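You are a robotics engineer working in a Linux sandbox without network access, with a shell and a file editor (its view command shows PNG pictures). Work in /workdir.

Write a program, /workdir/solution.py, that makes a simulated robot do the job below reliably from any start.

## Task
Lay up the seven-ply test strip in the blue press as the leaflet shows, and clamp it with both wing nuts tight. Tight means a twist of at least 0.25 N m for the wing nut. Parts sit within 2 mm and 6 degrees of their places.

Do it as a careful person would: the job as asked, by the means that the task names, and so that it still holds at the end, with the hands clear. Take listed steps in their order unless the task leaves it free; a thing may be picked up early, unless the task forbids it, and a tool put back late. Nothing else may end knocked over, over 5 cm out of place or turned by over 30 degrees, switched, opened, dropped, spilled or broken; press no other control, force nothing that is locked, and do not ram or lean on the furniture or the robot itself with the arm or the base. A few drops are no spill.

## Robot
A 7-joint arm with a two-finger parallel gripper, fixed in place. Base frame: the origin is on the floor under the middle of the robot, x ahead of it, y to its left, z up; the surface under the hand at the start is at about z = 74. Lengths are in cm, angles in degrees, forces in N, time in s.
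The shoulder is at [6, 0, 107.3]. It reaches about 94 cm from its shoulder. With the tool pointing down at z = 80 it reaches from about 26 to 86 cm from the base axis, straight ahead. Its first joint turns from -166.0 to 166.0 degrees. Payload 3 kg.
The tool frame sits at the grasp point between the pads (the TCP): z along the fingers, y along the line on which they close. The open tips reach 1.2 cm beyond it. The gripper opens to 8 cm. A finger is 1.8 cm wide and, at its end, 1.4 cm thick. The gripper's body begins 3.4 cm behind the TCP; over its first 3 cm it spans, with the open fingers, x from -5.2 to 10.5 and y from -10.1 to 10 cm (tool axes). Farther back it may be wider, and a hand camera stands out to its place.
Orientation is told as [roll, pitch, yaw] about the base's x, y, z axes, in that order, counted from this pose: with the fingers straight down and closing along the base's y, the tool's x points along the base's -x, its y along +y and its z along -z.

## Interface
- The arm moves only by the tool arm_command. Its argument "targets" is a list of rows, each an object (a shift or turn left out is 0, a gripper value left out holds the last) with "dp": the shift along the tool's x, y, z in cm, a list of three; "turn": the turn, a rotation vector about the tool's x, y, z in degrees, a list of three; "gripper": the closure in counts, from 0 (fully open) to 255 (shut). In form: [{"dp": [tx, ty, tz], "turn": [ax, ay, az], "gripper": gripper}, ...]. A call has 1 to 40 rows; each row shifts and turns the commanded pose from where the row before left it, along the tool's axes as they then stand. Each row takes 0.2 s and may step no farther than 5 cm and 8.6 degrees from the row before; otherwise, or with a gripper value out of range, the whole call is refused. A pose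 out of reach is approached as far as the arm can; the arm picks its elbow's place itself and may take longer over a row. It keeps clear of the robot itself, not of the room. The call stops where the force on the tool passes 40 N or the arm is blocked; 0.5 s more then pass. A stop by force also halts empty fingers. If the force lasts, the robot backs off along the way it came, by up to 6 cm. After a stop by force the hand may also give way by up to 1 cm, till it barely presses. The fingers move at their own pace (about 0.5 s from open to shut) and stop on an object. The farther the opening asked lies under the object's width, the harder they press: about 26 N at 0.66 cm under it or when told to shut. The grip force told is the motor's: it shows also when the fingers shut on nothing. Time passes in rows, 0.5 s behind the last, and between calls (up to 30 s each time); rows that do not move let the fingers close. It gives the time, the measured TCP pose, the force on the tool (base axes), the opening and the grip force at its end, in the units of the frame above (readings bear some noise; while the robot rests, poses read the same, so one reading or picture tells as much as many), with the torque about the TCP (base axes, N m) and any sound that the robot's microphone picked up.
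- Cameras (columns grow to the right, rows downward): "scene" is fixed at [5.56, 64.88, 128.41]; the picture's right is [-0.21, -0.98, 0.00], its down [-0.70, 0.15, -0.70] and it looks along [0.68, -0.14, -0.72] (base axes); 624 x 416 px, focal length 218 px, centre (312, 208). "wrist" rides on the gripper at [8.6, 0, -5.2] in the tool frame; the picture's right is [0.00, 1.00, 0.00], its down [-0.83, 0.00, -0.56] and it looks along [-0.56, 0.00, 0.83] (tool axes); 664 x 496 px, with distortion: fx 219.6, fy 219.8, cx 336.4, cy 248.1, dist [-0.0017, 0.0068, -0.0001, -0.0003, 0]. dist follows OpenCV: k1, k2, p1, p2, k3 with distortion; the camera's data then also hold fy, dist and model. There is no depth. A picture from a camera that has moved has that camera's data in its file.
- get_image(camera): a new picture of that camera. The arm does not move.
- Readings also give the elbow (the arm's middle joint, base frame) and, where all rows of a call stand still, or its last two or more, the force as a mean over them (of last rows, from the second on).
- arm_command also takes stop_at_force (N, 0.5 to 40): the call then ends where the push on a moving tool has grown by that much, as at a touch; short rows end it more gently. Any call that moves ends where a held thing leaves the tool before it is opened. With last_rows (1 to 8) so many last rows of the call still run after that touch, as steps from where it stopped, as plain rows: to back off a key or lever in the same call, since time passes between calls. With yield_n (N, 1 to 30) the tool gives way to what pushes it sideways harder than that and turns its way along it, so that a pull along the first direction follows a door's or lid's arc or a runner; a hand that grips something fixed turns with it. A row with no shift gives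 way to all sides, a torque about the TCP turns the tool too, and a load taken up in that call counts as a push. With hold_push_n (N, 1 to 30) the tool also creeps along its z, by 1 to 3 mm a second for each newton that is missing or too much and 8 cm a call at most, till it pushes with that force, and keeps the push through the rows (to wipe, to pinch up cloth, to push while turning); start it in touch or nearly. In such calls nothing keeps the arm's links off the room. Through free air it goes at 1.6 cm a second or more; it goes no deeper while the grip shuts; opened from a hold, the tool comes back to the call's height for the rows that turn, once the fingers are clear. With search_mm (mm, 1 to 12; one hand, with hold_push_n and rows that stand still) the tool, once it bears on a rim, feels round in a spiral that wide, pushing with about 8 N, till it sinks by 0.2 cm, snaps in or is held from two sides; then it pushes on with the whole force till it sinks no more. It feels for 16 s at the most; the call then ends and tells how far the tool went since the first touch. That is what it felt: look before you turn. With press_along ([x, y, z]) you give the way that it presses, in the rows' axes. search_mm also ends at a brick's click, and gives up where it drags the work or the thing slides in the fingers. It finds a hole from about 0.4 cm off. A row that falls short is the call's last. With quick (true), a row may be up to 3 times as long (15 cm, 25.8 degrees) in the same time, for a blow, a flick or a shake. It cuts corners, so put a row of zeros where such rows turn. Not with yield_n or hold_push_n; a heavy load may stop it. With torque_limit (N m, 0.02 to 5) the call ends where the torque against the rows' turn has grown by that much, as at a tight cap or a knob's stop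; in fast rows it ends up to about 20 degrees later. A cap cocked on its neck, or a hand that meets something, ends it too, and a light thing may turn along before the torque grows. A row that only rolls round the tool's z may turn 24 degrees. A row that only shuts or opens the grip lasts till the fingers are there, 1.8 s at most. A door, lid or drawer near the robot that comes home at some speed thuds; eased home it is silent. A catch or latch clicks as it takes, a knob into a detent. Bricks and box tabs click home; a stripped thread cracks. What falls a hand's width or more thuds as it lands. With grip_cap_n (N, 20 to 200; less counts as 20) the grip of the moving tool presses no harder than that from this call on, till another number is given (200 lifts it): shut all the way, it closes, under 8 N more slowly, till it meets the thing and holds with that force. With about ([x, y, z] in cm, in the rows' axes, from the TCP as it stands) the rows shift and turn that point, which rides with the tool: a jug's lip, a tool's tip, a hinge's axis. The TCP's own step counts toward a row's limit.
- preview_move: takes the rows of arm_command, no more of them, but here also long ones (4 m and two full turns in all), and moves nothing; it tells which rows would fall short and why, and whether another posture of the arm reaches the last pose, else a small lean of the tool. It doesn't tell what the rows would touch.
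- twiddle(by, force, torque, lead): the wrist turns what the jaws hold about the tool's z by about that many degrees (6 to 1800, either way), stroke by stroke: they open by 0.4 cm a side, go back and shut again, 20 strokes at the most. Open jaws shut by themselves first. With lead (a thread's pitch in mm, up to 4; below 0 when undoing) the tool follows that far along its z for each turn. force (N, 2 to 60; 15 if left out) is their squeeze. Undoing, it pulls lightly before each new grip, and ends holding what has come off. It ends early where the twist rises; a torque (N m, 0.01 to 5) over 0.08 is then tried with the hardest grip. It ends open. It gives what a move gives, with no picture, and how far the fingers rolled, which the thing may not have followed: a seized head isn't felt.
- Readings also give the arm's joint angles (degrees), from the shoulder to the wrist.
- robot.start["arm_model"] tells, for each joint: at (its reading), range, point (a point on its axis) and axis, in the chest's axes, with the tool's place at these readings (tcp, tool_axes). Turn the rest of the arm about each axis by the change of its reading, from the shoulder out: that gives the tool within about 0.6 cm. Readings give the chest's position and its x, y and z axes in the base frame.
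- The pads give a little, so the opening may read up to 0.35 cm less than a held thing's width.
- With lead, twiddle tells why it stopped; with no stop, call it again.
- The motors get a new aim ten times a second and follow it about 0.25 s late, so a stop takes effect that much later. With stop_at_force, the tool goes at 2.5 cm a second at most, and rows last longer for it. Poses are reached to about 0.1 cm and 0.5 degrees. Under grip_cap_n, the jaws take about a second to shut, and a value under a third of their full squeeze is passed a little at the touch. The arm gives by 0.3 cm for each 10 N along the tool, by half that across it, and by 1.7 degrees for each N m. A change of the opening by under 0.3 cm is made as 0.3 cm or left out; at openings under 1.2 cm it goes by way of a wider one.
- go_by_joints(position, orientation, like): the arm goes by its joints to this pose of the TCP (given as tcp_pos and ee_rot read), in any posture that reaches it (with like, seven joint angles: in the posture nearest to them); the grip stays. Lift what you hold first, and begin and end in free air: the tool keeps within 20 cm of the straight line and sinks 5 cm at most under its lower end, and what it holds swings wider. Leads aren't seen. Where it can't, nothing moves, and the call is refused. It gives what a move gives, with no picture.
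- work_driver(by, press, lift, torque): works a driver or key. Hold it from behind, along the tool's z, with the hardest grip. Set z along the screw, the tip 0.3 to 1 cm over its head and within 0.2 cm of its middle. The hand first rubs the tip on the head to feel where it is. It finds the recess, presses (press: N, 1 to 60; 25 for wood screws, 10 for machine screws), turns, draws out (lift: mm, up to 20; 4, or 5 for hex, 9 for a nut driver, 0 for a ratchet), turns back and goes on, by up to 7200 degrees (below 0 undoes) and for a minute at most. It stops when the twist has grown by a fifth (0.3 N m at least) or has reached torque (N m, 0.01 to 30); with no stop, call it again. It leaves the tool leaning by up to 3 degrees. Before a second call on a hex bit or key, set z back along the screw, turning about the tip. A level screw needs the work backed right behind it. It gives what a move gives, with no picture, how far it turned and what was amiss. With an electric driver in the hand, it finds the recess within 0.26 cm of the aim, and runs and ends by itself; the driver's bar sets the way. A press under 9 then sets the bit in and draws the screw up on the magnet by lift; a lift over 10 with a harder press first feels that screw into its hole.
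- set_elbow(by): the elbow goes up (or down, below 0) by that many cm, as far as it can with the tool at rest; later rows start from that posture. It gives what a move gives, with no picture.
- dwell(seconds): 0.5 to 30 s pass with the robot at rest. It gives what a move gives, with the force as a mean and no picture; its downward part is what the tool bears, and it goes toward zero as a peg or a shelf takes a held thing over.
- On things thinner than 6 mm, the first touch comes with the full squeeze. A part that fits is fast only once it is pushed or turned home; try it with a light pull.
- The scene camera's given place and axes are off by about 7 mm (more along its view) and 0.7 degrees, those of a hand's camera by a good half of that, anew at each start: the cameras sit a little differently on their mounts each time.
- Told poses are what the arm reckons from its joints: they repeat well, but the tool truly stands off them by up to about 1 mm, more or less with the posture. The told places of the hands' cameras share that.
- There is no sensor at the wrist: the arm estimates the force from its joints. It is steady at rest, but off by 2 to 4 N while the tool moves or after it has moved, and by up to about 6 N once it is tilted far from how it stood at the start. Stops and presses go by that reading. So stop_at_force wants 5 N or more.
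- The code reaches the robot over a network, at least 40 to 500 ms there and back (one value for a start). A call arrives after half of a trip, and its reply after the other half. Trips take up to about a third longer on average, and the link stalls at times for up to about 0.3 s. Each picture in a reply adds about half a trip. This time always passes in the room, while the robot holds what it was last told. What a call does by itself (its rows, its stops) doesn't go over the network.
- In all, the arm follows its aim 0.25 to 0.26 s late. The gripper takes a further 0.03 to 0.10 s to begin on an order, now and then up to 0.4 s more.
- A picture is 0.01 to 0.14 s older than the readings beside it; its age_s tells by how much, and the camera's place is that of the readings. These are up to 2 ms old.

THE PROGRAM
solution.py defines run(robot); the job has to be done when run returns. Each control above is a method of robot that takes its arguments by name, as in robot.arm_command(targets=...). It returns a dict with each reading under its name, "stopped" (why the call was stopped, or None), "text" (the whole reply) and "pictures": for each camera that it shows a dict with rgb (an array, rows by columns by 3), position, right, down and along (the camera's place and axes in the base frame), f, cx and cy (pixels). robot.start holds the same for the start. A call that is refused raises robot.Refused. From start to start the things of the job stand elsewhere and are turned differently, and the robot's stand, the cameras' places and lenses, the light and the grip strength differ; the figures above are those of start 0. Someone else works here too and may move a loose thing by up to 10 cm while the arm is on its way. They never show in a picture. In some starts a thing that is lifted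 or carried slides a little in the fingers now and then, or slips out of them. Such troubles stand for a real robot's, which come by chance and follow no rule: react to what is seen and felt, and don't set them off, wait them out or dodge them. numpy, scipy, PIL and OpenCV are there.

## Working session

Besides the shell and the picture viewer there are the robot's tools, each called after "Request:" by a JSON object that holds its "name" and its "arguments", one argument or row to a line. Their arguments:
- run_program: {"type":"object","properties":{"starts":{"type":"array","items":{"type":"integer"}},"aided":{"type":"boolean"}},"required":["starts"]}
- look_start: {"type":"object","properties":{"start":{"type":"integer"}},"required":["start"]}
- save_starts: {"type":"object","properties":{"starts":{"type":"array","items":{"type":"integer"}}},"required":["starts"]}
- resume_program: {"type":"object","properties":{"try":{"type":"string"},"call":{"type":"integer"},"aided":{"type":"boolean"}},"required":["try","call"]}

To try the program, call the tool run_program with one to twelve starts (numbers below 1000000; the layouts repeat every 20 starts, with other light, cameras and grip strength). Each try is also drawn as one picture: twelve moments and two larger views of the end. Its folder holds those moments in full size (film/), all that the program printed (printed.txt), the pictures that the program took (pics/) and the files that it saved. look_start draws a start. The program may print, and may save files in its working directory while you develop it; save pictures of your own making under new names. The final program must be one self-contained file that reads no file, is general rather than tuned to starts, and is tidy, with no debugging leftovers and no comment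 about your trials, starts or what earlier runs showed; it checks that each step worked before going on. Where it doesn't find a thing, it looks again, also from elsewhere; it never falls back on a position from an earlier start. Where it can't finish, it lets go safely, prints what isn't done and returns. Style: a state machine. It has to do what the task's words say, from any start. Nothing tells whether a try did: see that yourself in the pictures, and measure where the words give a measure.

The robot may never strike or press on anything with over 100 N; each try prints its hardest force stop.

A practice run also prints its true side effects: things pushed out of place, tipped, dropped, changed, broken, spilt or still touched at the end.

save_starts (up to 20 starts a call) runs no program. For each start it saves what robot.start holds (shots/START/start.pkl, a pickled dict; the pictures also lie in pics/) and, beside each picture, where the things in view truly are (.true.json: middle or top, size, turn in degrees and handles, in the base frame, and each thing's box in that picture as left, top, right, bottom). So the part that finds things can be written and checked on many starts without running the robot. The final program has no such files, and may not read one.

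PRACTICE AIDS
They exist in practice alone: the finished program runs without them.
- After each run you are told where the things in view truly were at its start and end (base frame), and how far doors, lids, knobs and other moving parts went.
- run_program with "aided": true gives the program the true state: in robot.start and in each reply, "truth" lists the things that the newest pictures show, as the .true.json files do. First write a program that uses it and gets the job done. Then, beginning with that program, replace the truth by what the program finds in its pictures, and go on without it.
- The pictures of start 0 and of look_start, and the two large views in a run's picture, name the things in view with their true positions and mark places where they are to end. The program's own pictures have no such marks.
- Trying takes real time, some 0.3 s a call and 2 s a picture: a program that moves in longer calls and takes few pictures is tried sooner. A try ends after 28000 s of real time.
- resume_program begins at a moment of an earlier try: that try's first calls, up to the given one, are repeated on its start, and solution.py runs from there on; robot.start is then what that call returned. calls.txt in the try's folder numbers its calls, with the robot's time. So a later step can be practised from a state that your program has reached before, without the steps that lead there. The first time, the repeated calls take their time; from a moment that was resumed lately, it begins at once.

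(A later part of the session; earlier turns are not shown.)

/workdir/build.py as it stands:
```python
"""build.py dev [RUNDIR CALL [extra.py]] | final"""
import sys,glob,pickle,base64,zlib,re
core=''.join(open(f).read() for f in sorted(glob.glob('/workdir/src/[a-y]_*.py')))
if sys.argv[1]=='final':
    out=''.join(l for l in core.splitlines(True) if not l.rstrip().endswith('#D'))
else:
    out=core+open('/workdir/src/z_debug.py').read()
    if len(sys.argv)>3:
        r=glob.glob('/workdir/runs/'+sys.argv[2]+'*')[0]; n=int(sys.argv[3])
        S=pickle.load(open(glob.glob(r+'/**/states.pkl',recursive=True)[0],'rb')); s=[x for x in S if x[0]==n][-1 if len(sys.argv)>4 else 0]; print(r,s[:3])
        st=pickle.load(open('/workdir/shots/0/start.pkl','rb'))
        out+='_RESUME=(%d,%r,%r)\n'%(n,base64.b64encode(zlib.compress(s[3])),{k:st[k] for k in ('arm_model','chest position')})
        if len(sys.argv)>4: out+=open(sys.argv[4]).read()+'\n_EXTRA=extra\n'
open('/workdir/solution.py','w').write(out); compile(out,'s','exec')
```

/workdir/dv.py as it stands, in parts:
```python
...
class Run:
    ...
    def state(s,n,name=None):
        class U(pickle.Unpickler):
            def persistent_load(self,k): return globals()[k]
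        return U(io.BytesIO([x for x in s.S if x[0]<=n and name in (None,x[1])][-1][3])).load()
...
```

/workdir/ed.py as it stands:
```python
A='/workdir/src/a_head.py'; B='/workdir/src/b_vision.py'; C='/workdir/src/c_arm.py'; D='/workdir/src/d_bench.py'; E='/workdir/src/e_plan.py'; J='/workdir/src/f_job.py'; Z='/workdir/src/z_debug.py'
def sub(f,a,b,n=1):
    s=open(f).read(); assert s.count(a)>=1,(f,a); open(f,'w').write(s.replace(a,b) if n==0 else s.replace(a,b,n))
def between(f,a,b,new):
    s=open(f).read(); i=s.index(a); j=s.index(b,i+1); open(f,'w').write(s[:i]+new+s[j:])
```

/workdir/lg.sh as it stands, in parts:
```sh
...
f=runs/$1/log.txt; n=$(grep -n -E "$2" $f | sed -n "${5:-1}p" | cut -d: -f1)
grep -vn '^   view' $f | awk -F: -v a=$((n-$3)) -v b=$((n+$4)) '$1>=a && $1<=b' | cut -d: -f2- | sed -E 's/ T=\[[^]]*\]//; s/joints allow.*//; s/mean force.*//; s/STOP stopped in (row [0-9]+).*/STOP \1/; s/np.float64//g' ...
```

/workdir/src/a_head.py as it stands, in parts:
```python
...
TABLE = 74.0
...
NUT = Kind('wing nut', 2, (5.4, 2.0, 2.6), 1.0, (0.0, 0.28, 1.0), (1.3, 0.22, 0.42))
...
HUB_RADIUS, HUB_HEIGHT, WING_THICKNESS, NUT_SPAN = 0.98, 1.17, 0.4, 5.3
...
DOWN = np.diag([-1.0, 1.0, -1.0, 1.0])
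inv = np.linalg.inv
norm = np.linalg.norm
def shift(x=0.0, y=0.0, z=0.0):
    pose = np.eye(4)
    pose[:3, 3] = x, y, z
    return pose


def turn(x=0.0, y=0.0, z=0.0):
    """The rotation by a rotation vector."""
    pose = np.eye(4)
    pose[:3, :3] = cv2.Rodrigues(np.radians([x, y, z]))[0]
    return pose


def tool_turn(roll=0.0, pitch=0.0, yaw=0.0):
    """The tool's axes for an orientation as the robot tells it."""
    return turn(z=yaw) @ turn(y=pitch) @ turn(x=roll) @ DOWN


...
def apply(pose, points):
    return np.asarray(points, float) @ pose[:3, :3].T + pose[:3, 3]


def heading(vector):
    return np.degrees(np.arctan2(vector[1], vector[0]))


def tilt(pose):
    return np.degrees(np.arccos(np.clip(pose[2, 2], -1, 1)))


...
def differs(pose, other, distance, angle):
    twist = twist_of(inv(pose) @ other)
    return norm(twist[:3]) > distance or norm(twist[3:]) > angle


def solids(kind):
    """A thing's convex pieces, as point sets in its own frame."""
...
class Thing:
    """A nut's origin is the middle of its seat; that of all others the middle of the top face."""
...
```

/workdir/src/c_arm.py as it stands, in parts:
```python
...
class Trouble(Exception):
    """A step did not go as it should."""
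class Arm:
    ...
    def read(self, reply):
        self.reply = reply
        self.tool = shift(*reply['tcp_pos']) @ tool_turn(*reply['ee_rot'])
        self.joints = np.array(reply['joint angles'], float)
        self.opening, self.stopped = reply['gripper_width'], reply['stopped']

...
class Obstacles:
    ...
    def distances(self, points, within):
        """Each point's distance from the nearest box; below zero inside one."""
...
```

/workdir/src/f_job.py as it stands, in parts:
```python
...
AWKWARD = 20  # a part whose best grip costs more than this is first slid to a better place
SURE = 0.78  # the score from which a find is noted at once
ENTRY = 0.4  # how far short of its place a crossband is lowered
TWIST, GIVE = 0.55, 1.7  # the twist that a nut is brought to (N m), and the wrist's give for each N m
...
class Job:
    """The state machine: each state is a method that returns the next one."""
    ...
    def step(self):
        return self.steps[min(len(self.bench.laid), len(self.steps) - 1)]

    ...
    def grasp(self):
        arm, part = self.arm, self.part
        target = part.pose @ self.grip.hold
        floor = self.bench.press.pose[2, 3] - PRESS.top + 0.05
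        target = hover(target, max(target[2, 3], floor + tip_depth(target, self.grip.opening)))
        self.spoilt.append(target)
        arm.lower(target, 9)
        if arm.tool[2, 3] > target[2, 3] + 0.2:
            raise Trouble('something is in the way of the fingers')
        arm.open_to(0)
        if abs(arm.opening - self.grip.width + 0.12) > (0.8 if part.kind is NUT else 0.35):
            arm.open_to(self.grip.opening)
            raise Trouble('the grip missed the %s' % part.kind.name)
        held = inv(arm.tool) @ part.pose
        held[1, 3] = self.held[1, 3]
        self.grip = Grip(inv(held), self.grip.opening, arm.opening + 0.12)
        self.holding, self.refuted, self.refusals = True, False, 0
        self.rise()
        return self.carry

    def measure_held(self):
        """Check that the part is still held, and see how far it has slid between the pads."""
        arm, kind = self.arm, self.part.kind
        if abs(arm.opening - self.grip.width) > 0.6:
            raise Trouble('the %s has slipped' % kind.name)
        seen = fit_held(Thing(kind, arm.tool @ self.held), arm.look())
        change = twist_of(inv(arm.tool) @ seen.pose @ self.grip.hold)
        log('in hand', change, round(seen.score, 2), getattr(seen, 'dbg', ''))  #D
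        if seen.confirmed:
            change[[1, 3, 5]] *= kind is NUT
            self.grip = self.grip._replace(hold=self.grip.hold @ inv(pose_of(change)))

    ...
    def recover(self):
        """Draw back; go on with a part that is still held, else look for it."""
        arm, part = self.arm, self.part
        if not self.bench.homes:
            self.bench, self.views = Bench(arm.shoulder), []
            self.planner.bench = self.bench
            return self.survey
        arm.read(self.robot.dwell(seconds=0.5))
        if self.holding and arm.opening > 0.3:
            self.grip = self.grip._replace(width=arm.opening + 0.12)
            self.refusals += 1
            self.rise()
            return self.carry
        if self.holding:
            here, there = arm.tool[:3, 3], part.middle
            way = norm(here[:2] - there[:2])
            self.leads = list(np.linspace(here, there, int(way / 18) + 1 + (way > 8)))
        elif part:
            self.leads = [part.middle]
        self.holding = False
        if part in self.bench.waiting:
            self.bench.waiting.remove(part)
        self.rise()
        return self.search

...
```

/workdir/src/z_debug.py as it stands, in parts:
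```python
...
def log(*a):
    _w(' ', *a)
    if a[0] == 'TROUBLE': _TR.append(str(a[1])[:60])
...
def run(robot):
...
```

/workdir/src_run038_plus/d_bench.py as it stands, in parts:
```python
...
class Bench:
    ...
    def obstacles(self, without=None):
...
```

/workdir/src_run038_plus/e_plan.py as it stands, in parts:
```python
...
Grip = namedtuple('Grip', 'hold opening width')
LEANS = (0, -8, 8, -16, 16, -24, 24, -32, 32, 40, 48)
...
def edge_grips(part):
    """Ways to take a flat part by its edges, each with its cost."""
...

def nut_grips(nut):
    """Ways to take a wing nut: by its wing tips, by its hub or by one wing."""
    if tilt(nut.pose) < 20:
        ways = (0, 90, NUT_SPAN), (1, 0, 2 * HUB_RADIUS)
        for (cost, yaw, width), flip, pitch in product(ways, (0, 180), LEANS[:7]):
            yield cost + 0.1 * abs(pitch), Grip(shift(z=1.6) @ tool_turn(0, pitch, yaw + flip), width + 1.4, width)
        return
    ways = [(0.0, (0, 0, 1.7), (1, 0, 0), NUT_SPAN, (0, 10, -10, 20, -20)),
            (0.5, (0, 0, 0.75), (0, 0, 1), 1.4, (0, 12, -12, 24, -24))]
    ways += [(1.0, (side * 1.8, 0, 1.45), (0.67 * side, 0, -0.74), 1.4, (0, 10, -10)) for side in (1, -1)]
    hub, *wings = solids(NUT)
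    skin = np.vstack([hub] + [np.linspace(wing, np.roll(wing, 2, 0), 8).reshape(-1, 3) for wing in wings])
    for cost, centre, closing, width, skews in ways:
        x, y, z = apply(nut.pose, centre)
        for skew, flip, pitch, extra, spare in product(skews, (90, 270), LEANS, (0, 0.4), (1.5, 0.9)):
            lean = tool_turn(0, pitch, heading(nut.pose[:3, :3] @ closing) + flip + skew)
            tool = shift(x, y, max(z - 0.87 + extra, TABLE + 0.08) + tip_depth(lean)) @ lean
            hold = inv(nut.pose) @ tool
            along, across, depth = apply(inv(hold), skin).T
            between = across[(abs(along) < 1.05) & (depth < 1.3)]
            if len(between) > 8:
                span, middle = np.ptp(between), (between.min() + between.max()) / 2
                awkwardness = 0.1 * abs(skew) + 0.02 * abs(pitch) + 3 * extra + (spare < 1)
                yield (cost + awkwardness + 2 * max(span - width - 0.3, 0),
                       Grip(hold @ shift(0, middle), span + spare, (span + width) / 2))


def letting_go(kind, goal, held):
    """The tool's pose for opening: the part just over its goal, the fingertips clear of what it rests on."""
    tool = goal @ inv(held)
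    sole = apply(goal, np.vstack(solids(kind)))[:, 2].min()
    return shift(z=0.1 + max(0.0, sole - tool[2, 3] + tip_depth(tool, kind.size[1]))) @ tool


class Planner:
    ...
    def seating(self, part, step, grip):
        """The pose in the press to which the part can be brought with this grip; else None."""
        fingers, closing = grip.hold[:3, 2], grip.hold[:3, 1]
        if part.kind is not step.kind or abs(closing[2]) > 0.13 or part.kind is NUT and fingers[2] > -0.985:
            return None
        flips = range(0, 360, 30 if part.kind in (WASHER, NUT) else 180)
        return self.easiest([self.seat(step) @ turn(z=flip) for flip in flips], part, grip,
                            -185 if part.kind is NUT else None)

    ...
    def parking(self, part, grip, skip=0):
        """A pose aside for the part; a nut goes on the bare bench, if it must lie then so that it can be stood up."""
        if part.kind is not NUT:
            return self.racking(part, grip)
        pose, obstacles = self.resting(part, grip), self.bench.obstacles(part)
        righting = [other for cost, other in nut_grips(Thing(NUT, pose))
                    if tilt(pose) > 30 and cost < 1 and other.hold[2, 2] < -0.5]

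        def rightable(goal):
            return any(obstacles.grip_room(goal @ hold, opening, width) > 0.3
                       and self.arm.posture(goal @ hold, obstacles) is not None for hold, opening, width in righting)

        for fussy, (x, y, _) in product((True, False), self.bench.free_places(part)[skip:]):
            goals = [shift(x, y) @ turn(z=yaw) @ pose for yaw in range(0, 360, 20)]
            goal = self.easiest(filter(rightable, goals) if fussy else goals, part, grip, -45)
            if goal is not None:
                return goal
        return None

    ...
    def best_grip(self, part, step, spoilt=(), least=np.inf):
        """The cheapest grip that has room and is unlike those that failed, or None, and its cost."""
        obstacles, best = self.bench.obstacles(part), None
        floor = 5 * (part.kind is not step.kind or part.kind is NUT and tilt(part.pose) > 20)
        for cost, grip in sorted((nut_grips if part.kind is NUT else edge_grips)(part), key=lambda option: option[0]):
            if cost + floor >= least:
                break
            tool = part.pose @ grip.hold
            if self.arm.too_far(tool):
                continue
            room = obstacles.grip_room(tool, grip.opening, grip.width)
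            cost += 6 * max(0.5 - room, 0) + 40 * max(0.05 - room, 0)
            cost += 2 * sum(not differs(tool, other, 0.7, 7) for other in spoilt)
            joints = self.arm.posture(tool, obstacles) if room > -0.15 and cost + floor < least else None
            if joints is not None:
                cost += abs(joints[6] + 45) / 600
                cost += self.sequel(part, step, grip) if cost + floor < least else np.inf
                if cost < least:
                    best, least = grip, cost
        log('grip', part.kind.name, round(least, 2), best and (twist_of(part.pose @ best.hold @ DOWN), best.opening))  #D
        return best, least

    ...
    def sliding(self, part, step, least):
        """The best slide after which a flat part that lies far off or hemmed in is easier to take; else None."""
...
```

View /workdir/v/m.png

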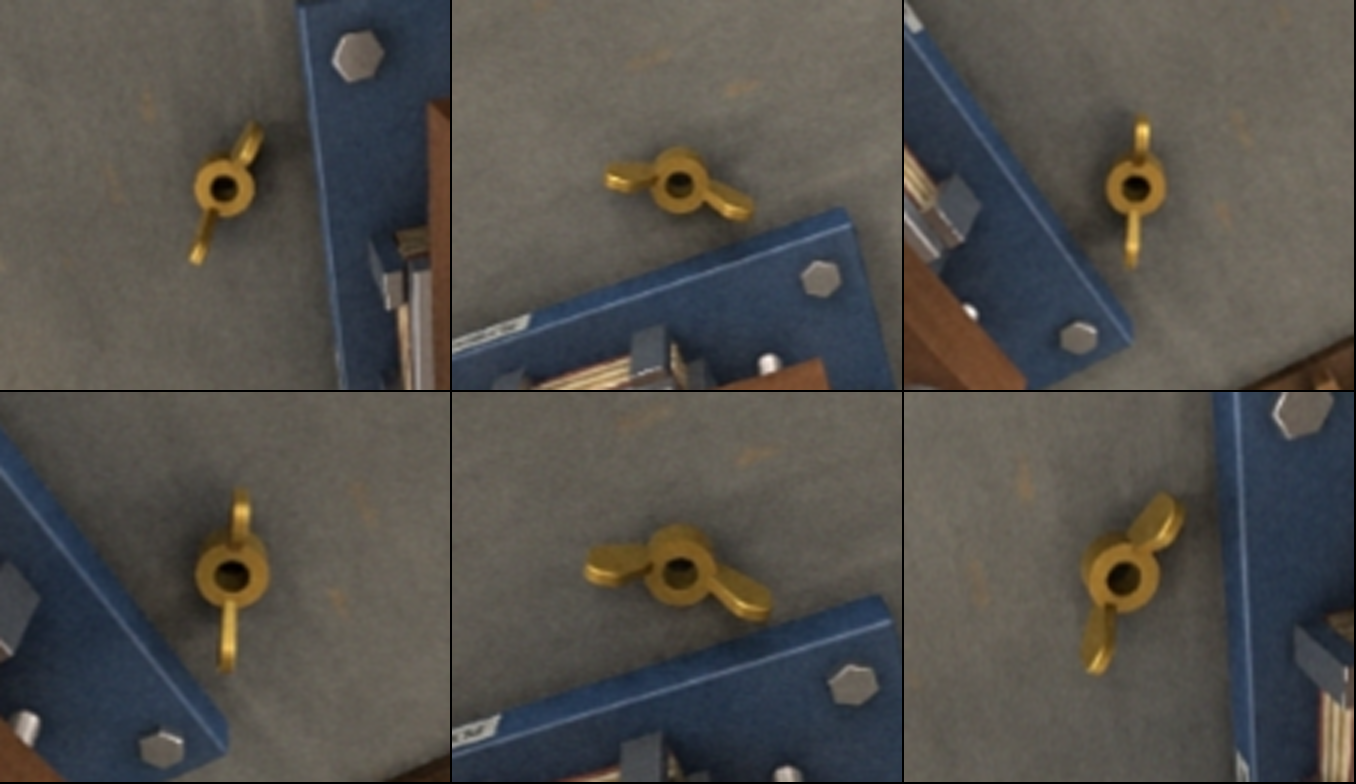

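```bash
cd /workdir && nproc && cat > mcnut.py <<'EOF'
import sys, dv
from dv import *
dv.log=lambda *a:None
from multiprocessing import Pool
RUNS=['032_start203','032_start204','032_start206','033_start213']
J={}
def job(name):
    if name not in J:
        R=Run(name); n=[x[0] for x in R.S if x[2]==18 and x[1]=='choose'][0]; j=R.job(n,'choose'); j.bench.waiting=[t for t in j.bench.waiting if t.kind is not NUT]; J[name]=j
    return J[name]
def pose_for(j,rng,att,dist,top=0.0):
    P=j.bench.press.pose
    for _ in range(400):
        R=turn(z=rng.uniform(0,360))@turn(x=att)
        x=rng.uniform(-21,21); y=rng.uniform(*dist)
        p=apply(P,(x,y,0)); T=shift(p[0],p[1],0)@R@shift(z=-1.2)
        T=shift(z=TABLE+top+0.02-apply(T,np.vstack(solids(NUT)))[:,2].min())@T
        pts=apply(T,np.vstack(solids(NUT)))
        if j.bench.obstacles().distances(pts,2).min()>0.0 and (not top or abs(x)<17.5): return T
def one(a):
    seed,att,dist,top=a; rng=np.random.default_rng(seed); j=job(RUNS[seed%len(RUNS)])
    T=pose_for(j,rng,att,dist,top)
    if T is None: return None
    nut=Thing(NUT,T); j.bench.waiting.append(nut); t=time.process_time()
    g,c=j.planner.best_grip(nut,j.step)
    s=j.planner.sliding(nut,j.step,c) if c>AWKWARD else None
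    j.bench.waiting.remove(nut)
    return c,s is not None,time.process_time()-t
if __name__=='__main__':
    N=int(sys.argv[1])
    with Pool(4) as p:
        for att in (0,90,119):
            for dist,top in (((3,5),1.85),((5,7),0),((7,9),0),((9,11),0),((11,14),0),((-8,-5),0)):
                r=[x for x in p.map(one,[(s,att,dist,top) for s in range(N)]) if x]
                c=np.array([x[0] for x in r])
                if len(r): print(att,dist,top,'n',len(r),'none %.2f'%np.mean(~np.isfinite(c)),'stuck %.2f'%np.mean([not np.isfinite(x[0]) and not x[1] for x in r]),'median %.1f'%np.median(c),'cpu max %.1f'%max(x[2] for x in r),flush=True)
EOF
export OMP_NUM_THREADS=1 OPENBLAS_NUM_THREADS=1; time python mcnut.py 40
```

```text
2
0 (3, 5) 1.85 n 30 none 1.00 stuck 1.00 median inf cpu max 0.0
0 (5, 7) 0 n 40 none 0.78 stuck 0.78 median inf cpu max 0.5
0 (7, 9) 0 n 40 none 0.38 stuck 0.38 median 3.2 cpu max 0.4
0 (9, 11) 0 n 40 none 0.07 stuck 0.07 median 1.1 cpu max 0.6
0 (11, 14) 0 n 40 none 0.00 stuck 0.00 median 0.1 cpu max 0.6
0 (-8, -5) 0 n 40 none 0.57 stuck 0.57 median inf cpu max 0.3
90 (3, 5) 1.85 n 37 none 0.24 stuck 0.24 median 13.7 cpu max 4.3
90 (5, 7) 0 n 40 none 0.15 stuck 0.15 median 12.1 cpu max 5.1
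90 (7, 9) 0 n 40 none 0.00 stuck 0.00 median 12.0 cpu max 7.9
90 (9, 11) 0 n 40 none 0.00 stuck 0.00 median 11.1 cpu max 9.7
90 (11, 14) 0 n 40 none 0.00 stuck 0.00 median 9.3 cpu max 16.9
90 (-8, -5) 0 n 40 none 0.00 stuck 0.00 median 12.1 cpu max 4.8
119 (3, 5) 1.85 n 40 none 0.28 stuck 0.28 median 19.9 cpu max 4.8
Still running in the background as job /tmp/bash_jobs.1000/96e3d9526da4 (pid 13222).
```

```bash
cd /workdir && cat /tmp/bash_jobs.1000/96e3d9526da4/stdout | tail -9; kill -- -$(cat /tmp/bash_jobs.1000/96e3d9526da4/pid) 2>/dev/null; python - <<'EOF'
from ed import *
between(E,'def nut_grips(nut):','    ways = [(0.0, (0, 0, 1.7)','''def standing_grips():
    """Ways to take a wing nut that stands: by its wing tips, by its hub or, if it is hemmed in, by one wing."""
    ways = [(0, 0, 1.6, 90, NUT_SPAN, 1.4)]
    ways += [(1 + abs(skew) / 12, 0, 1.6, skew, 2 * HUB_RADIUS, 1.4) for skew in (0, 15, -15, 30, -30, 42, -42)]
    ways += [(8 + abs(skew) / 12, x, 2.6, skew, WING_THICKNESS, 1.2 + abs(skew) / 25)
             for x, skew in product((2.1, -2.1), (0, 20, -20, 40, -40))]
    for (cost, x, z, yaw, width, spare), flip, pitch, cramped in product(ways, (0, 180), LEANS, (0, 1)):
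        hold = shift(x, 0, z) @ tool_turn(0, pitch, yaw + flip)
        yield cost + 0.1 * abs(pitch) + 2 * cramped, Grip(hold, width + spare - 0.6 * cramped, width)


def lying_grips(nut):
    """Ways to take a wing nut that lies on its side: by its wing tips, by its hub or by one wing."""
''')
sub(E,'''                       Grip(hold @ shift(0, middle), span + spare, (span + width) / 2))

''','''                       Grip(hold @ shift(0, middle), span + spare, (span + width) / 2))


def grips(part):
    return edge_grips(part) if part.kind is not NUT else standing_grips() if tilt(part.pose) < 20 else lying_grips(part)

''')
sub(E,"for cost, other in nut_grips(Thing(NUT, pose))","for cost, other in grips(Thing(NUT, pose))")
sub(E,"sorted((nut_grips if part.kind is NUT else edge_grips)(part), key=lambda option: option[0])","sorted(grips(part), key=lambda option: option[0])")
EOF
sed -n '/^def standing_grips/,/^def letting_go/p' src/e_plan.py; sed -i 's/for att in (0,90,119):/for att in eval(sys.argv[2]):/; s/Pool(4)/Pool(2)/' mcnut.py; export OMP_NUM_THREADS=1 OPENBLAS_NUM_THREADS=1; time python mcnut.py 40 "(0,)"
```

```text
0 (-8, -5) 0 n 40 none 0.57 stuck 0.57 median inf cpu max 0.3
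90 (3, 5) 1.85 n 37 none 0.24 stuck 0.24 median 13.7 cpu max 4.3
90 (5, 7) 0 n 40 none 0.15 stuck 0.15 median 12.1 cpu max 5.1
90 (7, 9) 0 n 40 none 0.00 stuck 0.00 median 12.0 cpu max 7.9
90 (9, 11) 0 n 40 none 0.00 stuck 0.00 median 11.1 cpu max 9.7
90 (11, 14) 0 n 40 none 0.00 stuck 0.00 median 9.3 cpu max 16.9
90 (-8, -5) 0 n 40 none 0.00 stuck 0.00 median 12.1 cpu max 4.8
119 (3, 5) 1.85 n 40 none 0.28 stuck 0.28 median 19.9 cpu max 4.8
119 (5, 7) 0 n 40 none 0.12 stuck 0.12 median 17.1 cpu max 5.9
def standing_grips():
    """Ways to take a wing nut that stands: by its wing tips, by its hub or, if it is hemmed in, by one wing."""
    ways = [(0, 0, 1.6, 90, NUT_SPAN, 1.4)]
    ways += [(1 + abs(skew) / 12, 0, 1.6, skew, 2 * HUB_RADIUS, 1.4) for skew in (0, 15, -15, 30, -30, 42, -42)]
    ways += [(8 + abs(skew) / 12, x, 2.6, skew, WING_THICKNESS, 1.2 + abs(skew) / 25)
             for x, skew in product((2.1, -2.1), (0, 20, -20, 40, -40))]
    for (cost, x, z, yaw, width, spare), flip, pitch, cramped in product(ways, (0, 180), LEANS, (0, 1)):
        hold = shift(x, 0, z) @ tool_turn(0, pitch, yaw + flip)
        yield cost + 0.1 * abs(pitch) + 2 * cramped, Grip(hold, width + spare - 0.6 * cramped, width)


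def lying_grips(nut):
    """Ways to take a wing nut that lies on its side: by its wing tips, by its hub or by one wing."""
    ways = [(0.0, (0, 0, 1.7), (1, 0, 0), NUT_SPAN, (0, 10, -10, 20, -20)),
            (0.5, (0, 0, 0.75), (0, 0, 1), 1.4, (0, 12, -12, 24, -24))]
    ways += [(1.0, (side * 1.8, 0, 1.45), (0.67 * side, 0, -0.74), 1.4, (0, 10, -10)) for side in (1, -1)]
    hub, *wings = solids(NUT)
    skin = np.vstack([hub] + [np.linspace(wing, np.roll(wing, 2, 0), 8).reshape(-1, 3) for wing in wings])
    for cost, centre, closing, width, skews in ways:
        x, y, z = apply(nut.pose, centre)
        for skew, flip, pitch, extra, spare in product(skews, (90, 270), LEANS, (0, 0.4), (1.5, 0.9)):
            lean = tool_turn(0, pitch, heading(nut.pose[:3, :3] @ closing) + flip + skew)
            tool = shift(x, y, max(z - 0.87 + extra, TABLE + 0.08) + tip_depth(lean)) @ lean
            hold = inv(nut.pose) @ tool
            along, across, depth = apply(inv(hold), skin).T
            between = across[(abs(along) < 1.05) & (depth < 1.3)]
            if len(between) > 8:
                span, middle = np.ptp(between), (between.min() + between.max()) / 2
                awkwardness = 0.1 * abs(skew) + 0.02 * abs(pitch) + 3 * extra + (spare < 1)
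                yield (cost + awkwardness + 2 * max(span - width - 0.3, 0),
                       Grip(hold @ shift(0, middle), span + spare, (span + width) / 2))


def grips(part):
    return edge_grips(part) if part.kind is not NUT else standing_grips() if tilt(part.pose) < 20 else lying_grips(part)


def letting_go(kind, goal, held):
0 (3, 5) 1.85 n 30 none 0.40 stuck 0.40 median 21.3 cpu max 1.4
0 (5, 7) 0 n 40 none 0.30 stuck 0.30 median 18.9 cpu max 1.0
0 (7, 9) 0 n 40 none 0.00 stuck 0.00 median 2.9 cpu max 1.2
0 (9, 11) 0 n 40 none 0.00 stuck 0.00 median 1.1 cpu max 0.7
0 (11, 14) 0 n 40 none 0.00 stuck 0.00 median 0.1 cpu max 0.9
0 (-8, -5) 0 n 40 none 0.07 stuck 0.07 median 4.8 cpu max 1.2
real	1m4.966s
user	2m2.276s
sys	0m0.561s
```

```bash
cd /workdir && python - <<'EOF'
from ed import *
sub(E,'''    ways = [(0, 0, 1.6, 90, NUT_SPAN, 1.4)]
''','''    ways = [(abs(skew) / 3 + 3 * (z > 2), 0, z, 90 + skew, NUT_SPAN, 1.4) for z in (1.6, 2.6) for skew in (0, 10, -10)]
''')
EOF
cat > mc2.py <<'EOF'
from mcnut import *
def two(a):
    seed,att,dist,top=a; rng=np.random.default_rng(seed); j=job(RUNS[seed%len(RUNS)])
    T=pose_for(j,rng,att,dist,top)
    if T is None: return None
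    nut=Thing(NUT,T); j.bench.waiting.append(nut)
    g,c=j.planner.best_grip(nut,j.step); j.bench.waiting.remove(nut)
    L=inv(j.bench.press.pose)@T
    first=apply(inv(j.bench.press.pose),j.bench.laid[-1].middle)[0]
    return c,apply(L,(0,0,1.2))[:2]*(np.sign(first),1),(heading(L[:3,0])+90)%180-90
if __name__=='__main__':
  with Pool(2) as p:
    for dist,top in (((5,7),0),((3,5),1.85)):
        r=[x for x in p.map(two,[(s,int(sys.argv[1]),dist,top) for s in range(60)]) if x]
        print(dist,len(r),[(x[1].round(1).tolist(),round(x[2])) for x in r if not np.isfinite(x[0])])
EOF
export OMP_NUM_THREADS=1 OPENBLAS_NUM_THREADS=1; time python mc2.py 0
```

```text
(5, 7) 60 [([-3.8, 6.1], -17), ([-5.8, 6.4], -16)]
(3, 5) 45 [([12.1, 3.6], -16), ([12.9, 4.0], -25), ([12.4, 3.8], -4), ([6.4, 4.7], -20), ([12.8, 4.0], -7), ([8.0, 5.0], -20), ([-1.5, 3.6], -15), ([-13.2, 3.3], 1)]
real	0m46.770s
user	1m28.158s
sys	0m0.896s
```

```bash
cd /workdir && grep -o " w=0\.[0-9]*" runs/038_start*/log.txt -h | sort | uniq -c | head; python - <<'EOF'
from ed import *
sub(E,'''        fingers, closing = grip.hold[:3, 2], grip.hold[:3, 1]
        if part.kind is not step.kind or abs(closing[2]) > 0.13 or part.kind is NUT and fingers[2] > -0.985:
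            return None
''','''        _, closing, fingers, place = grip.hold[:3].T
        on_axis = fingers[2] < -0.985 and norm(place[:2]) < 1
        if part.kind is not step.kind or abs(closing[2]) > 0.13 or part.kind is NUT and not on_axis:
            return None
''')
sub(E,'''def grips(part):
    return edge_grips(part) if part.kind is not NUT else standing_grips() if tilt(part.pose) < 20 else lying_grips(part)
''','''def grips(part):
    if part.kind is not NUT:
        return edge_grips(part)
    return standing_grips() if tilt(part.pose) < 20 else lying_grips(part)
''')
sub(J,'''        if abs(arm.opening - self.grip.width + 0.12) > (0.8 if part.kind is NUT else 0.35):''','''        if arm.opening < EMPTY or abs(arm.opening - self.grip.width + 0.12) > (0.8 if part.kind is NUT else 0.35):''')
sub(J,'''        if abs(arm.opening - self.grip.width) > 0.6:
            raise Trouble('the %s has slipped' % kind.name)''','''        if arm.opening < EMPTY or abs(arm.opening - self.grip.width) > 0.6:
            raise Trouble('the %s has slipped' % kind.name)''')
sub(J,"if self.holding and arm.opening > 0.3:","if self.holding and arm.opening > EMPTY:")
sub(J,'''ENTRY = 0.4  #''','''EMPTY = 0.12  # fingers that shut farther than this hold nothing
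ENTRY = 0.4  #''')
EOF
grep -n "^== choose \[17" runs/038_start302/log.txt | head -3; grep -n "^== choose \[17" runs/038_start321/log.txt | head -3
cat > x_grips.py <<'EOF'
def extra(job):
    global standing_grips
    orig, k = standing_grips, [0]
    tests = [(0,1.6,30,24),(0,1.6,42,-32),(2.1,2.6,0,32),(2.1,2.6,40,-24),(-2.1,2.6,-20,40),(0,2.6,100,40),(-2.1,2.6,0,0),(0,1.6,-42,40),(0,1.6,42,0),(0,2.6,80,0),(0,1.6,-30,8)]
    def forced():
        x,z,yaw,pitch = tests[min(k[0],len(tests)-1)]
        want=[shift(x,0,z)@tool_turn(0,pitch,yaw+f) for f in (0,180)]
        for c,g in orig():
            yield c+(0 if any(not differs(w,g.hold,0.01,0.1) for w in want) else 100) - 0, g
    standing_grips = forced
    g0 = Job.grasp
    def grasp(self):
        if tilt(self.part.pose)<20:
            log('TEST',tests[min(k[0],len(tests)-1)]); k[0]+=1
        self.setbacks=0
        return g0(self)
    Job.grasp = grasp
    job.resume = job.choose; job.run()
EOF
```

```text
   1095  w=0.00
791:== choose [17 laid] after call 413 t=716 cpu=105
804:== choose [17 laid] after call 420 t=725 cpu=107
833:== choose [17 laid] after call 435 t=754 cpu=115
903:== choose [17 laid] after call 480 t=845 cpu=121
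916:== choose [17 laid] after call 487 t=855 cpu=122
945:== choose [17 laid] after call 502 t=894 cpu=138
```

```bash
cd /workdir && python build.py dev 038_start302 413 x_grips.py
```

```text
/workdir/runs/038_start302 (413, 'examine', 17)
```

Request:
{"name": "resume_program", "arguments": {
  "try": "038_start302",
  "call": 413
}}

```text
start 302: the program ran to its end; ended at 1835 s after 553 calls; force stops 0; side effects: none; picture: runs/040_start302/film.png
truly, at the start (base frame, cm): face veneer middle [66.1, 3.9, 75.9], turned -49.0 degrees; crossband middle [9.0, 53.5, 76.0], turned -48.0 degrees; crossband middle [15.4, 47.0, 76.0], turned -45.0 degrees; crossband middle [21.9, 40.4, 76.0], turned -46.0 degrees; core veneer middle [72.1, 9.5, 75.9], turned -47.0 degrees; crossband middle [14.8, 59.3, 76.0], turned -43.0 degrees; crossband middle [21.3, 52.8, 76.0], turned -45.0 degrees; crossband middle [27.8, 46.3, 76.0], turned -45.0 degrees; core veneer middle [84.3, 20.4, 75.9], turned -48.0 degrees; crossband middle [20.7, 65.2, 76.0], turned -48.0 degrees; crossband middle [27.2, 58.7, 76.0], turned -47.0 degrees; crossband middle [33.7, 52.1, 76.0], turned -44.0 degrees; face veneer middle [78.0, 15.1, 75.9], turned -48.0 degrees; pressure plate middle [37.8, 25.7, 74.5], turned -48.0 degrees; clamp beam middle [47.1, 28.0, 75.5], turned -39.0 degrees; wing nut middle [46.5, 63.6, 75.0], turned 124.0 degrees
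truly, at the end (base frame, cm): face veneer middle [52.7, 37.2, 75.9], turned -45.0 degrees; crossband middle [52.6, 37.2, 76.3], turned -45.0 degrees; crossband middle [47.7, 42.2, 76.3], turned -45.0 degrees; core veneer middle [52.7, 37.2, 76.6], turned -45.0 degrees; crossband middle [52.6, 37.2, 76.9], turned -45.0 degrees; core veneer middle [52.6, 37.2, 77.2], turned -45.0 degrees; crossband middle [52.6, 37.2, 77.6], turned -45.0 degrees; crossband middle [47.7, 42.1, 77.6], turned 135.0 degrees; face veneer middle [52.6, 37.2, 77.9], turned -45.0 degrees; pressure plate middle [52.7, 37.2, 78.5], turned -45.0 degrees; clamp beam middle [52.6, 37.2, 80.5], turned -45.0 degrees; thick washer middle [42.9, 46.9, 82.2], turned -62.0 degrees; wing nut middle [62.4, 27.4, 83.7], turned 166.0 degrees; wing nut middle [42.9, 46.9, 83.7], turned -51.0 degrees; wide stick board middle [21.3, 52.8, 74.9], turned -45.0 degrees; nut board middle [29.4, 68.7, 74.8], turned -46.0 degrees
Done: the strip is clamped, with twists of 0.58 and 0.71 N m.
laid 19 t 1834.7 []
```

```bash
cd /workdir && grep -E "TEST|^  nut|in hand|^== (park|start_thread)|TROUBLE|first|pulled" runs/040_start302/log.txt | sed -E 's/np.float64//g; s/after call.*//' | cut -c1-130 | head -90; grep -A3 TEST runs/040_start302/log.txt | grep -o "w=[0-9.]* g=[0-9]*" | tr '\n' ';'
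```

```text
  nut [37.27 66.26 74.99 80.28 40.28 18.03] tilt 89.32930167020275 [38.01 65.32 75.  ] 0.8684024246910153
  in hand [ 0.02  0.2   0.02 -0.    0.    0.  ] 0.89 
  in hand [-0.01  0.01  0.01  0.    0.   -0.  ] 0.9 
== park [17 laid] 
  nut [  42.27   24.94   75.33   48.48 -133.29  -74.49] tilt 121.4226806289738 [41.61 25.72 74.7 ] 0.902438368882686
  in hand [ 0.    0.   -0.16  0.    0.   -0.  ] 0.64 
  in hand [ 0.1   0.03  0.01  0.    0.   -0.  ] 0.63 
== park [17 laid] 
  nut [  41.97   24.51   75.32   83.36 -101.25  -56.26] tilt 121.09968259529899 [40.95 24.69 74.7 ] 0.8992746448800434
  in hand [-0.    0.03 -0.09 -0.    0.   -0.  ] 0.66 
  in hand [ 0.08  0.02 -0.01  0.    0.   -0.  ] 0.63 
== park [17 laid] 
  nut [  42.04   24.52   75.29   82.77 -100.2   -56.28] tilt 120.15394262568536 [41.02 24.69 74.69] 0.8965087728516002
  in hand [ 0.01 -0.11 -0.05  0.    0.   -0.  ] 0.88 
  in hand [ 0.01  0.04  0.03 -0.    0.    0.  ] 0.9 
== park [17 laid] 
  nut [ 42.71  24.42  74.81  83.51 -30.29 -31.23] tilt 87.39821822134154 [41.95 23.5  74.86] 0.9062507386238664
  in hand [-0.03 -0.04 -0.06 -0.    0.   -0.  ] 0.62 
  in hand [ 0.01  0.03 -0.02  0.    0.   -0.  ] 0.64 
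== park [17 laid] 
  nut [42.8  24.44 74.    1.76  0.33 39.91] tilt 1.7559196104303798 [42.82 24.4  75.2 ] 0.8247416423502146
  TEST (0, 1.6, 30, 24)
  in hand [ 0.03 -0.08  0.04 -2.52 -0.12  0.79] 0.83 
  in hand [ 0.   -0.01 -0.01 -0.    0.    0.  ] 0.8 
== park [17 laid] 
  nut [42.75 24.39 74.04  1.9  -0.79  2.05] tilt 2.0609099073245774 [42.74 24.35 75.24] 0.8124667033674785
  TEST (0, 1.6, 42, -32)
  in hand [ 0.03 -0.03  0.02  0.   -0.   -0.  ] 0.89 
  in hand [-0.03  0.08 -0.01  0.   -0.   -0.  ] 0.88 
== start_thread [17 laid] 
  first [-0.02 -0.05  0.79 -0.24  0.08 90.05]
  pulled [-0.02 -0.05  0.79 -0.24  0.08 90.05]
  nut [45.4  62.86 74.89 49.01 94.65 92.65] tilt 90.7838095516531 [46.39 63.54 74.87] 0.9127935071483446
  in hand [-0.01 -0.06 -0.07 -0.   -0.    0.  ] 0.91 
  in hand [ 0.03 -0.01 -0.02 -0.   -0.    0.  ] 0.89 
== park [18 laid] 
  nut [ 42.78  24.47  75.    20.88 119.95 113.75] tilt 93.06193031178898 [43.18 25.6  74.94] 0.9013835526866394
  in hand [ 0.02 -0.04  0.04 -0.   -0.    0.  ] 0.88 
  in hand [ 0.01  0.05  0.    0.   -0.   -0.  ] 0.89 
== park [18 laid] 
  nut [42.85 24.36 73.96 -0.27 -0.54 80.4 ] tilt 0.5569508575649136 [42.84 24.36 75.16] 0.8247547020444181
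  TEST (2.1, 2.6, 0, 32)
  in hand [-0.   -0.03  0.   -0.    0.   -0.  ] 0.61 
  in hand [-0.   -0.05 -0.   -0.    0.   -0.  ] 0.61 
== park [18 laid] 
  nut [42.71 24.4  73.99  1.37  0.45 40.33] tilt 1.4171489967568047 [42.73 24.37 75.19] 0.8272823511680397
  TEST (2.1, 2.6, 40, -24)
  in hand [ 0.17 -0.81  0.37 -8.49 -1.35  5.53] 0.22 
  in hand [-0.09 -0.37  0.12 -0.    0.    0.  ] 0.18 
== park [18 laid] 
  nut [43.15 25.96 73.96  1.55  0.62 19.95] tilt 1.663608865551632 [43.17 25.93 75.16] 0.8332496072427952
  TEST (-2.1, 2.6, -20, 40)
  in hand [-0.12  0.03 -0.03  0.   -0.    0.  ] 0.13 
  in hand [-0.12  0.03 -0.03  0.   -0.    0.  ] 0.13 
== park [18 laid] 
  nut [42.08 24.55 73.98  1.05  0.66 60.39] tilt 1.18554610198765 [42.1  24.54 75.18] 0.8231336345763333
  TEST (0, 2.6, 100, 40)
  in hand [-0.01  0.03  0.01  0.   -0.    0.  ] 0.71 
  in hand [ 0.01 -0.06  0.03  0.   -0.   -0.  ] 0.73 
== park [18 laid] 
  nut [ 42.74  24.4   73.96   0.43  -1.12 120.15] tilt 0.9879179563107741 [42.74 24.38 75.16] 0.8168632533754852
  TEST (-2.1, 2.6, 0, 0)
  in hand [-0.  0.  0. -0. -0. -0.] 0.0 
  in hand [-0.  0.  0. -0.  0. -0.] 0.0 
== park [18 laid] 
  nut [42.8  24.38 73.96 -0.43 -0.35 79.7 ] tilt 0.5079802699043657 [42.79 24.39 75.16] 0.8138786993368532
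  TEST (0, 1.6, -42, 40)
  in hand [-0.06 -0.08 -0.   -8.23  3.49  5.98] 0.63 
  in hand [ 0.07  0.04  0.09 -0.24 -2.63  3.32] 0.65 
== park [18 laid] 
  nut [42.71 24.31 73.95  1.1   0.9  57.61] tilt 1.3619102422142877 [42.74 24.3  75.15] 0.8240321571865866
  TEST (0, 1.6, 42, 0)
  in hand [ 0.03 -0.    0.05 -0.   -0.    0.  ] 0.92 
  in hand [-0.01  0.01 -0.02  0.   -0.   -0.  ] 0.79 
== start_thread [18 laid] 
  first [ -0.01  -0.01   0.69  -0.02   0.12 119.93]
  pulled [ -0.01  -0.01   0.69  -0.02   0.12 119.93]
w=3.39 g=0;w=1.95 g=37;w=1.95 g=37;w=6.69 g=0;w=5.34 g=37;w=5.34 g=37;w=1.59 g=0;w=0.36 g=37;w=0.36 g=37;w=3.18 g=0;w=0.36 g=37;w=0.36 g=37;w=2.40 g=0;w=0.36 g=37;w=0.36 g=37;w=6.66 g=0;w=5.25 g=37;w=5.25 g=37;w=1.59 g=0;w=0.36 g=38;w=0.36 g=37;w=3.39 g=0;w=1.98 g=37;w=1.98 g=37;w=3.39 g=0;w=1.92 g=37;w=1.92 g=37;
```

```bash
cd /workdir && grep -E "^  nut|^  grip wing|^== (park|start_thread)" runs/038_start302/log.txt | sed -E 's/np.float64//g; s/after call.*//' | cut -c1-130 | head -30; echo; grep -E -A4 "^  grip wing|^== park" runs/040_start302/log.txt | grep -E "grip wing|park|arm t" | sed -E 's/np.float64//g; s/ T=\[[^]]*\]//; s/joints allow.*//; s/STOP stopped in (row [0-9]+).*/STOP \1/' | cut -c1-135 | head -44
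```

```text
  nut [37.28 66.26 74.99 80.1  40.54 17.92] tilt 89.29166698480213 [38.02 65.31 75.  ] 0.8687081699751779
  grip wing nut 12.33 (array([  37.81,   65.58,   75.62,   39.33,   13.62, -137.15]), (3.2534100978866363))
== park [17 laid] 
  nut [ 42.83  24.38  74.9   85.72 -31.16 -31.16] tilt 89.71577206576687 [42.06 23.45 74.9 ] 0.904547183862169
  grip wing nut 7.6 (array([ 41.74,  23.07,  75.57,  14.  , -29.91,  48.81]), (6.840738639692257))
== park [17 laid] 
  nut [42.79 24.28 74.03 -0.89  0.04 41.29] tilt 0.8684566684885722 [42.78 24.3  75.23] 0.7974230777507784
  grip wing nut 0.08 (array([ 42.78,  24.3 ,  75.63,  -0.74,   0.81, 131.29]), 6.699999999999999)
== start_thread [17 laid] 
  nut [45.39 62.82 74.91 48.32 94.83 92.62] tilt 90.67582064302547 [46.38 63.5  74.89] 0.9069355272676338
  grip wing nut 11.11 (array([46.79, 63.79, 75.28,  0.  ,  0.  , 34.73]), (6.8476065235886425))
== park [18 laid] 
  nut [ 42.84  24.5   75.    21.3  120.64 113.3 ] tilt 93.664208523257 [43.24 25.63 74.92] 0.9059036161546604
  grip wing nut 9.6 (array([ 43.41,  26.1 ,  75.58, -24.5 ,  34.77,  67.31]), (6.842587679114956))
== park [18 laid] 
  nut [42.93 24.3  73.97 -0.45 -2.21 79.43] tilt 2.0788217351153038 [42.89 24.28 75.17] 0.7955923722908845
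  grip wing nut 0.15 (array([ 42.88,  24.28,  75.57,  -2.58,  -1.7 , 169.41]), 6.699999999999999)
== start_thread [18 laid] 

  grip wing nut 12.32 (array([  37.81,   65.58,   75.62,   39.36,   13.59, -137.26]), (3.25263164636345))
   #422 arm t=736 p=[37.81, 65.61, 87.62] r=[0.1, 32.1, -141.8] F=[3.4, 0.6, -2.5] w=3.21 g=0  mean force: [3.5, 0.54, -2.4] | 
== park [17 laid] after call 432 t=749 cpu=11
   #433 arm t=751 p=[42.55, 25.1, 77.9] r=[-1.2, 47.3, 39.8] F=[1.6, 0.0, 0.9] w=1.17 g=37  
   #434 arm t=754 p=[42.53, 25.06, 75.84] r=[-1.1, 47.3, 39.9] F=[1.0, -0.9, 1.5] w=1.17 g=38  
   #435 arm t=755 p=[42.55, 25.07, 75.74] r=[-1.1, 47.3, 39.8] F=[2.0, 0.7, 1.3] w=2.28 g=0  mean force: [1.58, 0.09, 1.38] | 
   #436 arm t=757 p=[42.51, 25.06, 87.56] r=[-1.1, 47.3, 39.9] F=[1.4, -0.1, 0.9] w=2.28 g=0  
  grip wing nut 11.08 (array([ 41.33,  26.04,  75.28,   0.  ,   0.  , 130.25]), (6.8427495110325856))
   #445 arm t=794 p=[41.32, 26.03, 87.59] r=[0.0, 0.0, 130.2] F=[0.5, -0.8, -0.6] w=6.87 g=0  mean force: [0.58, -0.85, -0.59] | 
== park [17 laid] after call 454 t=805 cpu=39
   #455 arm t=807 p=[41.42, 24.63, 77.7] r=[-0.6, -31.5, 169.8] F=[0.3, 0.3, -0.8] w=5.31 g=37  
   #456 arm t=810 p=[41.39, 24.63, 75.64] r=[-0.5, -31.5, 169.8] F=[1.8, 0.5, -2.2] w=5.31 g=37  
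   #457 arm t=811 p=[41.39, 24.63, 75.64] r=[-0.5, -31.5, 169.8] F=[1.8, 0.5, -1.6] w=6.39 g=0  mean force: [1.77, 0.56, -1.81] | 
   #458 arm t=813 p=[41.32, 24.61, 87.53] r=[-0.5, -31.5, 169.7] F=[0.6, 0.4, -1.3] w=6.39 g=0  
  grip wing nut 11.15 (array([ 40.53,  24.76,  75.28,  -0.  ,   0.  , 169.46]), (6.844892191690639))
   #467 arm t=851 p=[40.55, 24.72, 87.57] r=[0.2, 0.0, 169.2] F=[3.4, 0.9, -0.8] w=6.90 g=0  mean force: [3.49, 0.94, -0.86] | 
== park [17 laid] after call 476 t=862 cpu=64
   #477 arm t=863 p=[41.45, 24.69, 77.8] r=[-0.9, -31.1, 169.8] F=[3.0, 1.0, -0.2] w=5.31 g=37  
   #478 arm t=867 p=[41.43, 24.66, 75.69] r=[-0.8, -31.1, 169.8] F=[2.5, -0.1, -0.2] w=5.31 g=37  
   #479 arm t=868 p=[41.44, 24.64, 75.71] r=[-0.8, -31.1, 170.1] F=[1.3, 0.3, -0.3] w=6.39 g=0  mean force: [1.54, -0.1, -0.21] | 
   #480 arm t=869 p=[41.39, 24.6, 87.61] r=[-0.8, -31.1, 170.1] F=[1.3, 2.0, -1.0] w=6.39 g=0  
  grip wing nut 11.15 (array([ 40.59,  24.75,  75.28,  -0.  ,  -0.  , -10.06]), (6.846928733912909))
   #489 arm t=902 p=[40.59, 24.76, 87.61] r=[-0.1, -0.2, -9.9] F=[1.3, -1.8, -1.1] w=6.90 g=0  mean force: [1.45, -1.81, -1.16] | 
== park [17 laid] after call 498 t=912 cpu=88
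   #499 arm t=914 p=[41.98, 23.42, 77.75] r=[1.5, 30.0, 50.2] F=[3.6, -1.8, -2.1] w=5.31 g=37  
   #500 arm t=917 p=[41.9, 23.42, 75.73] r=[1.6, 30.0, 50.2] F=[1.4, 0.8, -0.2] w=5.31 g=38  
   #501 arm t=918 p=[41.89, 23.42, 75.73] r=[1.6, 30.0, 50.2] F=[1.2, 0.9, 0.1] w=6.39 g=0  mean force: [1.32, 0.87, 0.1] | 
   #502 arm t=920 p=[41.91, 23.38, 87.58] r=[1.6, 30.0, 50.2] F=[2.1, -0.1, -0.2] w=6.39 g=0  
  grip wing nut 7.26 (array([ 41.63,  23.11,  75.57,  14.08, -29.88,  49.1 ]), (6.842051814319359))
   #511 arm t=939 p=[41.64, 23.11, 87.64] r=[-0.1, -32.1, 50.7] F=[2.3, 1.4, -1.8] w=6.90 g=0  mean force: [2.16, 1.5, -1.76] | 
== park [17 laid] after call 520 t=953 cpu=95
   #521 arm t=955 p=[42.47, 24.72, 77.93] r=[-0.4, 51.2, 129.4] F=[0.9, -1.1, -0.8] w=5.31 g=37  
   #522 arm t=958 p=[42.49, 24.79, 75.91] r=[-0.3, 51.4, 129.3] F=[0.3, -2.9, 1.3] w=5.31 g=36  
   #523 arm t=959 p=[42.49, 24.8, 75.81] r=[-0.3, 51.4, 129.3] F=[1.0, -1.8, -0.5] w=6.39 g=0  mean force: [0.89, -2.08, -0.22] | 
   #524 arm t=961 p=[42.43, 24.73, 87.63] r=[-0.3, 51.3, 129.4] F=[1.0, -1.8, -2.9] w=6.39 g=0  
  grip wing nut 10.94 (array([ 42.83,  24.39,  75.6 , -12.79,  20.79,  69.21]), 3.36)
   #533 arm t=976 p=[42.88, 24.42, 87.57] r=[1.6, 22.9, 70.6] F=[1.9, -1.8, 0.0] w=3.39 g=0  mean force: [1.99, -1.71, -0.07] | 
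== park [17 laid] after call 542 t=985 cpu=98
   #543 arm t=987 p=[42.83, 24.49, 77.71] r=[-2.5, 23.9, 31.0] F=[0.7, -0.3, -1.3] w=1.95 g=37  
   #544 arm t=990 p=[42.73, 24.47, 75.62] r=[-2.4, 23.9, 31.0] F=[2.1, -0.7, 0.3] w=1.95 g=37  
   #545 arm t=991 p=[42.73, 24.47, 75.62] r=[-2.4, 23.9, 30.5] F=[2.1, -1.1, -0.2] w=3.06 g=0  mean force: [1.99, -0.99, -0.22] | 
   #546 arm t=993 p=[42.72, 24.5, 87.63] r=[-2.4, 23.9, 30.5] F=[2.7, -0.1, -0.2] w=3.06 g=0  
  grip wing nut 100.03 (array([42.73, 24.34, 75.64,  0.88, -2.12, 92.04]), 6.699999999999999)
   #555 arm t=1006 p=[42.7, 24.33, 87.59] r=[-0.9, -2.0, 92.1] F=[2.1, 1.2, -0.1] w=6.69 g=0  mean force: [1.96, 1.19, -0.05] | 
```

```bash
cd /workdir && cat > parks.py <<'EOF'
from dv import *
import collections
rows=[]
for d in sorted(glob.glob('runs/0[2-9][0-9]_start*')):
    if int(d[5:8])<int(sys.argv[1]): continue
    try: R=Run(d[5:])
    except Exception as e: continue
    L=open(d+'/log.txt').read().split('\n')
    for i,l in enumerate(L):
        if not l.startswith('== park'): continue
        n=int(l.split('call ')[1].split()[0]); s=R.state(n,'park')[0]
        if s['part'].kind is not NUT: continue
        calls=[x for x in L[i+1:i+6] if ' arm t=' in x]
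        nxt=next((x for x in L[i:] if x.startswith('  nut [')),None)
        if nxt is None or len(calls)<2: continue
        t=float(nxt.split('tilt')[1].split()[0]); z=json.loads(calls[1].split('p=')[1].split(' r=')[0])[2]
        tool=letting_go(NUT,s['goal'],inv(s['grip'].hold)); sole=(apply(shift(z=z-tool[2,3])@tool@inv(s['grip'].hold),np.vstack(solids(NUT)))[:,2].min()-TABLE)
        rows.append((round(tilt(s['goal'])),round(tilt(s['part'].pose)),round(tilt(tool@DOWN)),round(s['grip'].width,1),'S' if 'STOP' in calls[1] else '-',round(float(sole),2),round(t)))
for g,name in (((0,30),'up'),((80,100),'flat'),((100,180),'as is')):
    r=[x for x in rows if g[0]<=x[0]<g[1]]
    print(name,len(r),collections.Counter((x[4],'up' if x[6]<20 else 'flat' if x[6]<105 else 'lean') for x in r))
    if name=='flat':
        for key in sorted(set((x[3]>4,x[1]>105) for x in r)):
            print('  tips' if key[0] else '  other','from lean' if key[1] else 'from flat',' '.join('%s%.2f/%d>%s'%(x[4],x[5],x[2],'ok' if x[6]<105 else 'TOPPLE') for x in r if (x[3]>4,x[1]>105)==key))
    else: print('  bad',[x for x in r if (x[6]>20)==(name=='up')][:12])
EOF
python parks.py 30 2>&1 | cut -c1-1500
```

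```text
up 93 Counter({('-', 'up'): 78, ('S', 'up'): 15})
  bad []
flat 60 Counter({('-', 'flat'): 40, ('S', 'flat'): 11, ('-', 'lean'): 9})
  other from flat -0.14/48>ok --0.03/0>ok -0.02/33>ok --0.04/2>ok -0.02/8>ok S-0.00/0>ok -0.03/0>ok -0.04/6>TOPPLE -0.17/48>ok -0.00/2>ok -0.04/1>ok -0.02/8>ok --0.01/1>ok -0.02/1>ok -0.06/12>ok -0.03/3>TOPPLE -0.01/0>ok -0.06/6>ok -0.04/0>ok -0.01/33>ok --0.01/2>ok S0.06/8>ok S0.05/2>ok -0.08/0>ok -0.12/16>ok S0.10/48>ok -0.04/3>ok --0.02/5>ok -0.01/5>ok -0.00/2>ok S0.12/0>ok -0.08/47>TOPPLE
  tips from flat -0.03/0>ok S0.10/42>ok S0.05/16>ok --0.02/8>ok -0.05/0>ok S0.15/3>ok -0.05/17>ok -0.09/42>ok --0.05/1>TOPPLE -0.04/9>ok -0.01/0>ok S0.07/16>ok --0.01/1>ok -0.04/2>ok -0.01/1>ok
  tips from lean -0.10/29>ok -0.14/31>ok -0.15/28>ok -0.01/30>TOPPLE -0.03/30>TOPPLE -0.01/21>ok S0.03/28>ok S0.15/45>ok --0.01/30>TOPPLE -0.03/30>ok -0.01/32>TOPPLE -0.01/31>TOPPLE -0.01/30>ok
as is 1 Counter({('S', 'flat'): 1})
  bad []
```

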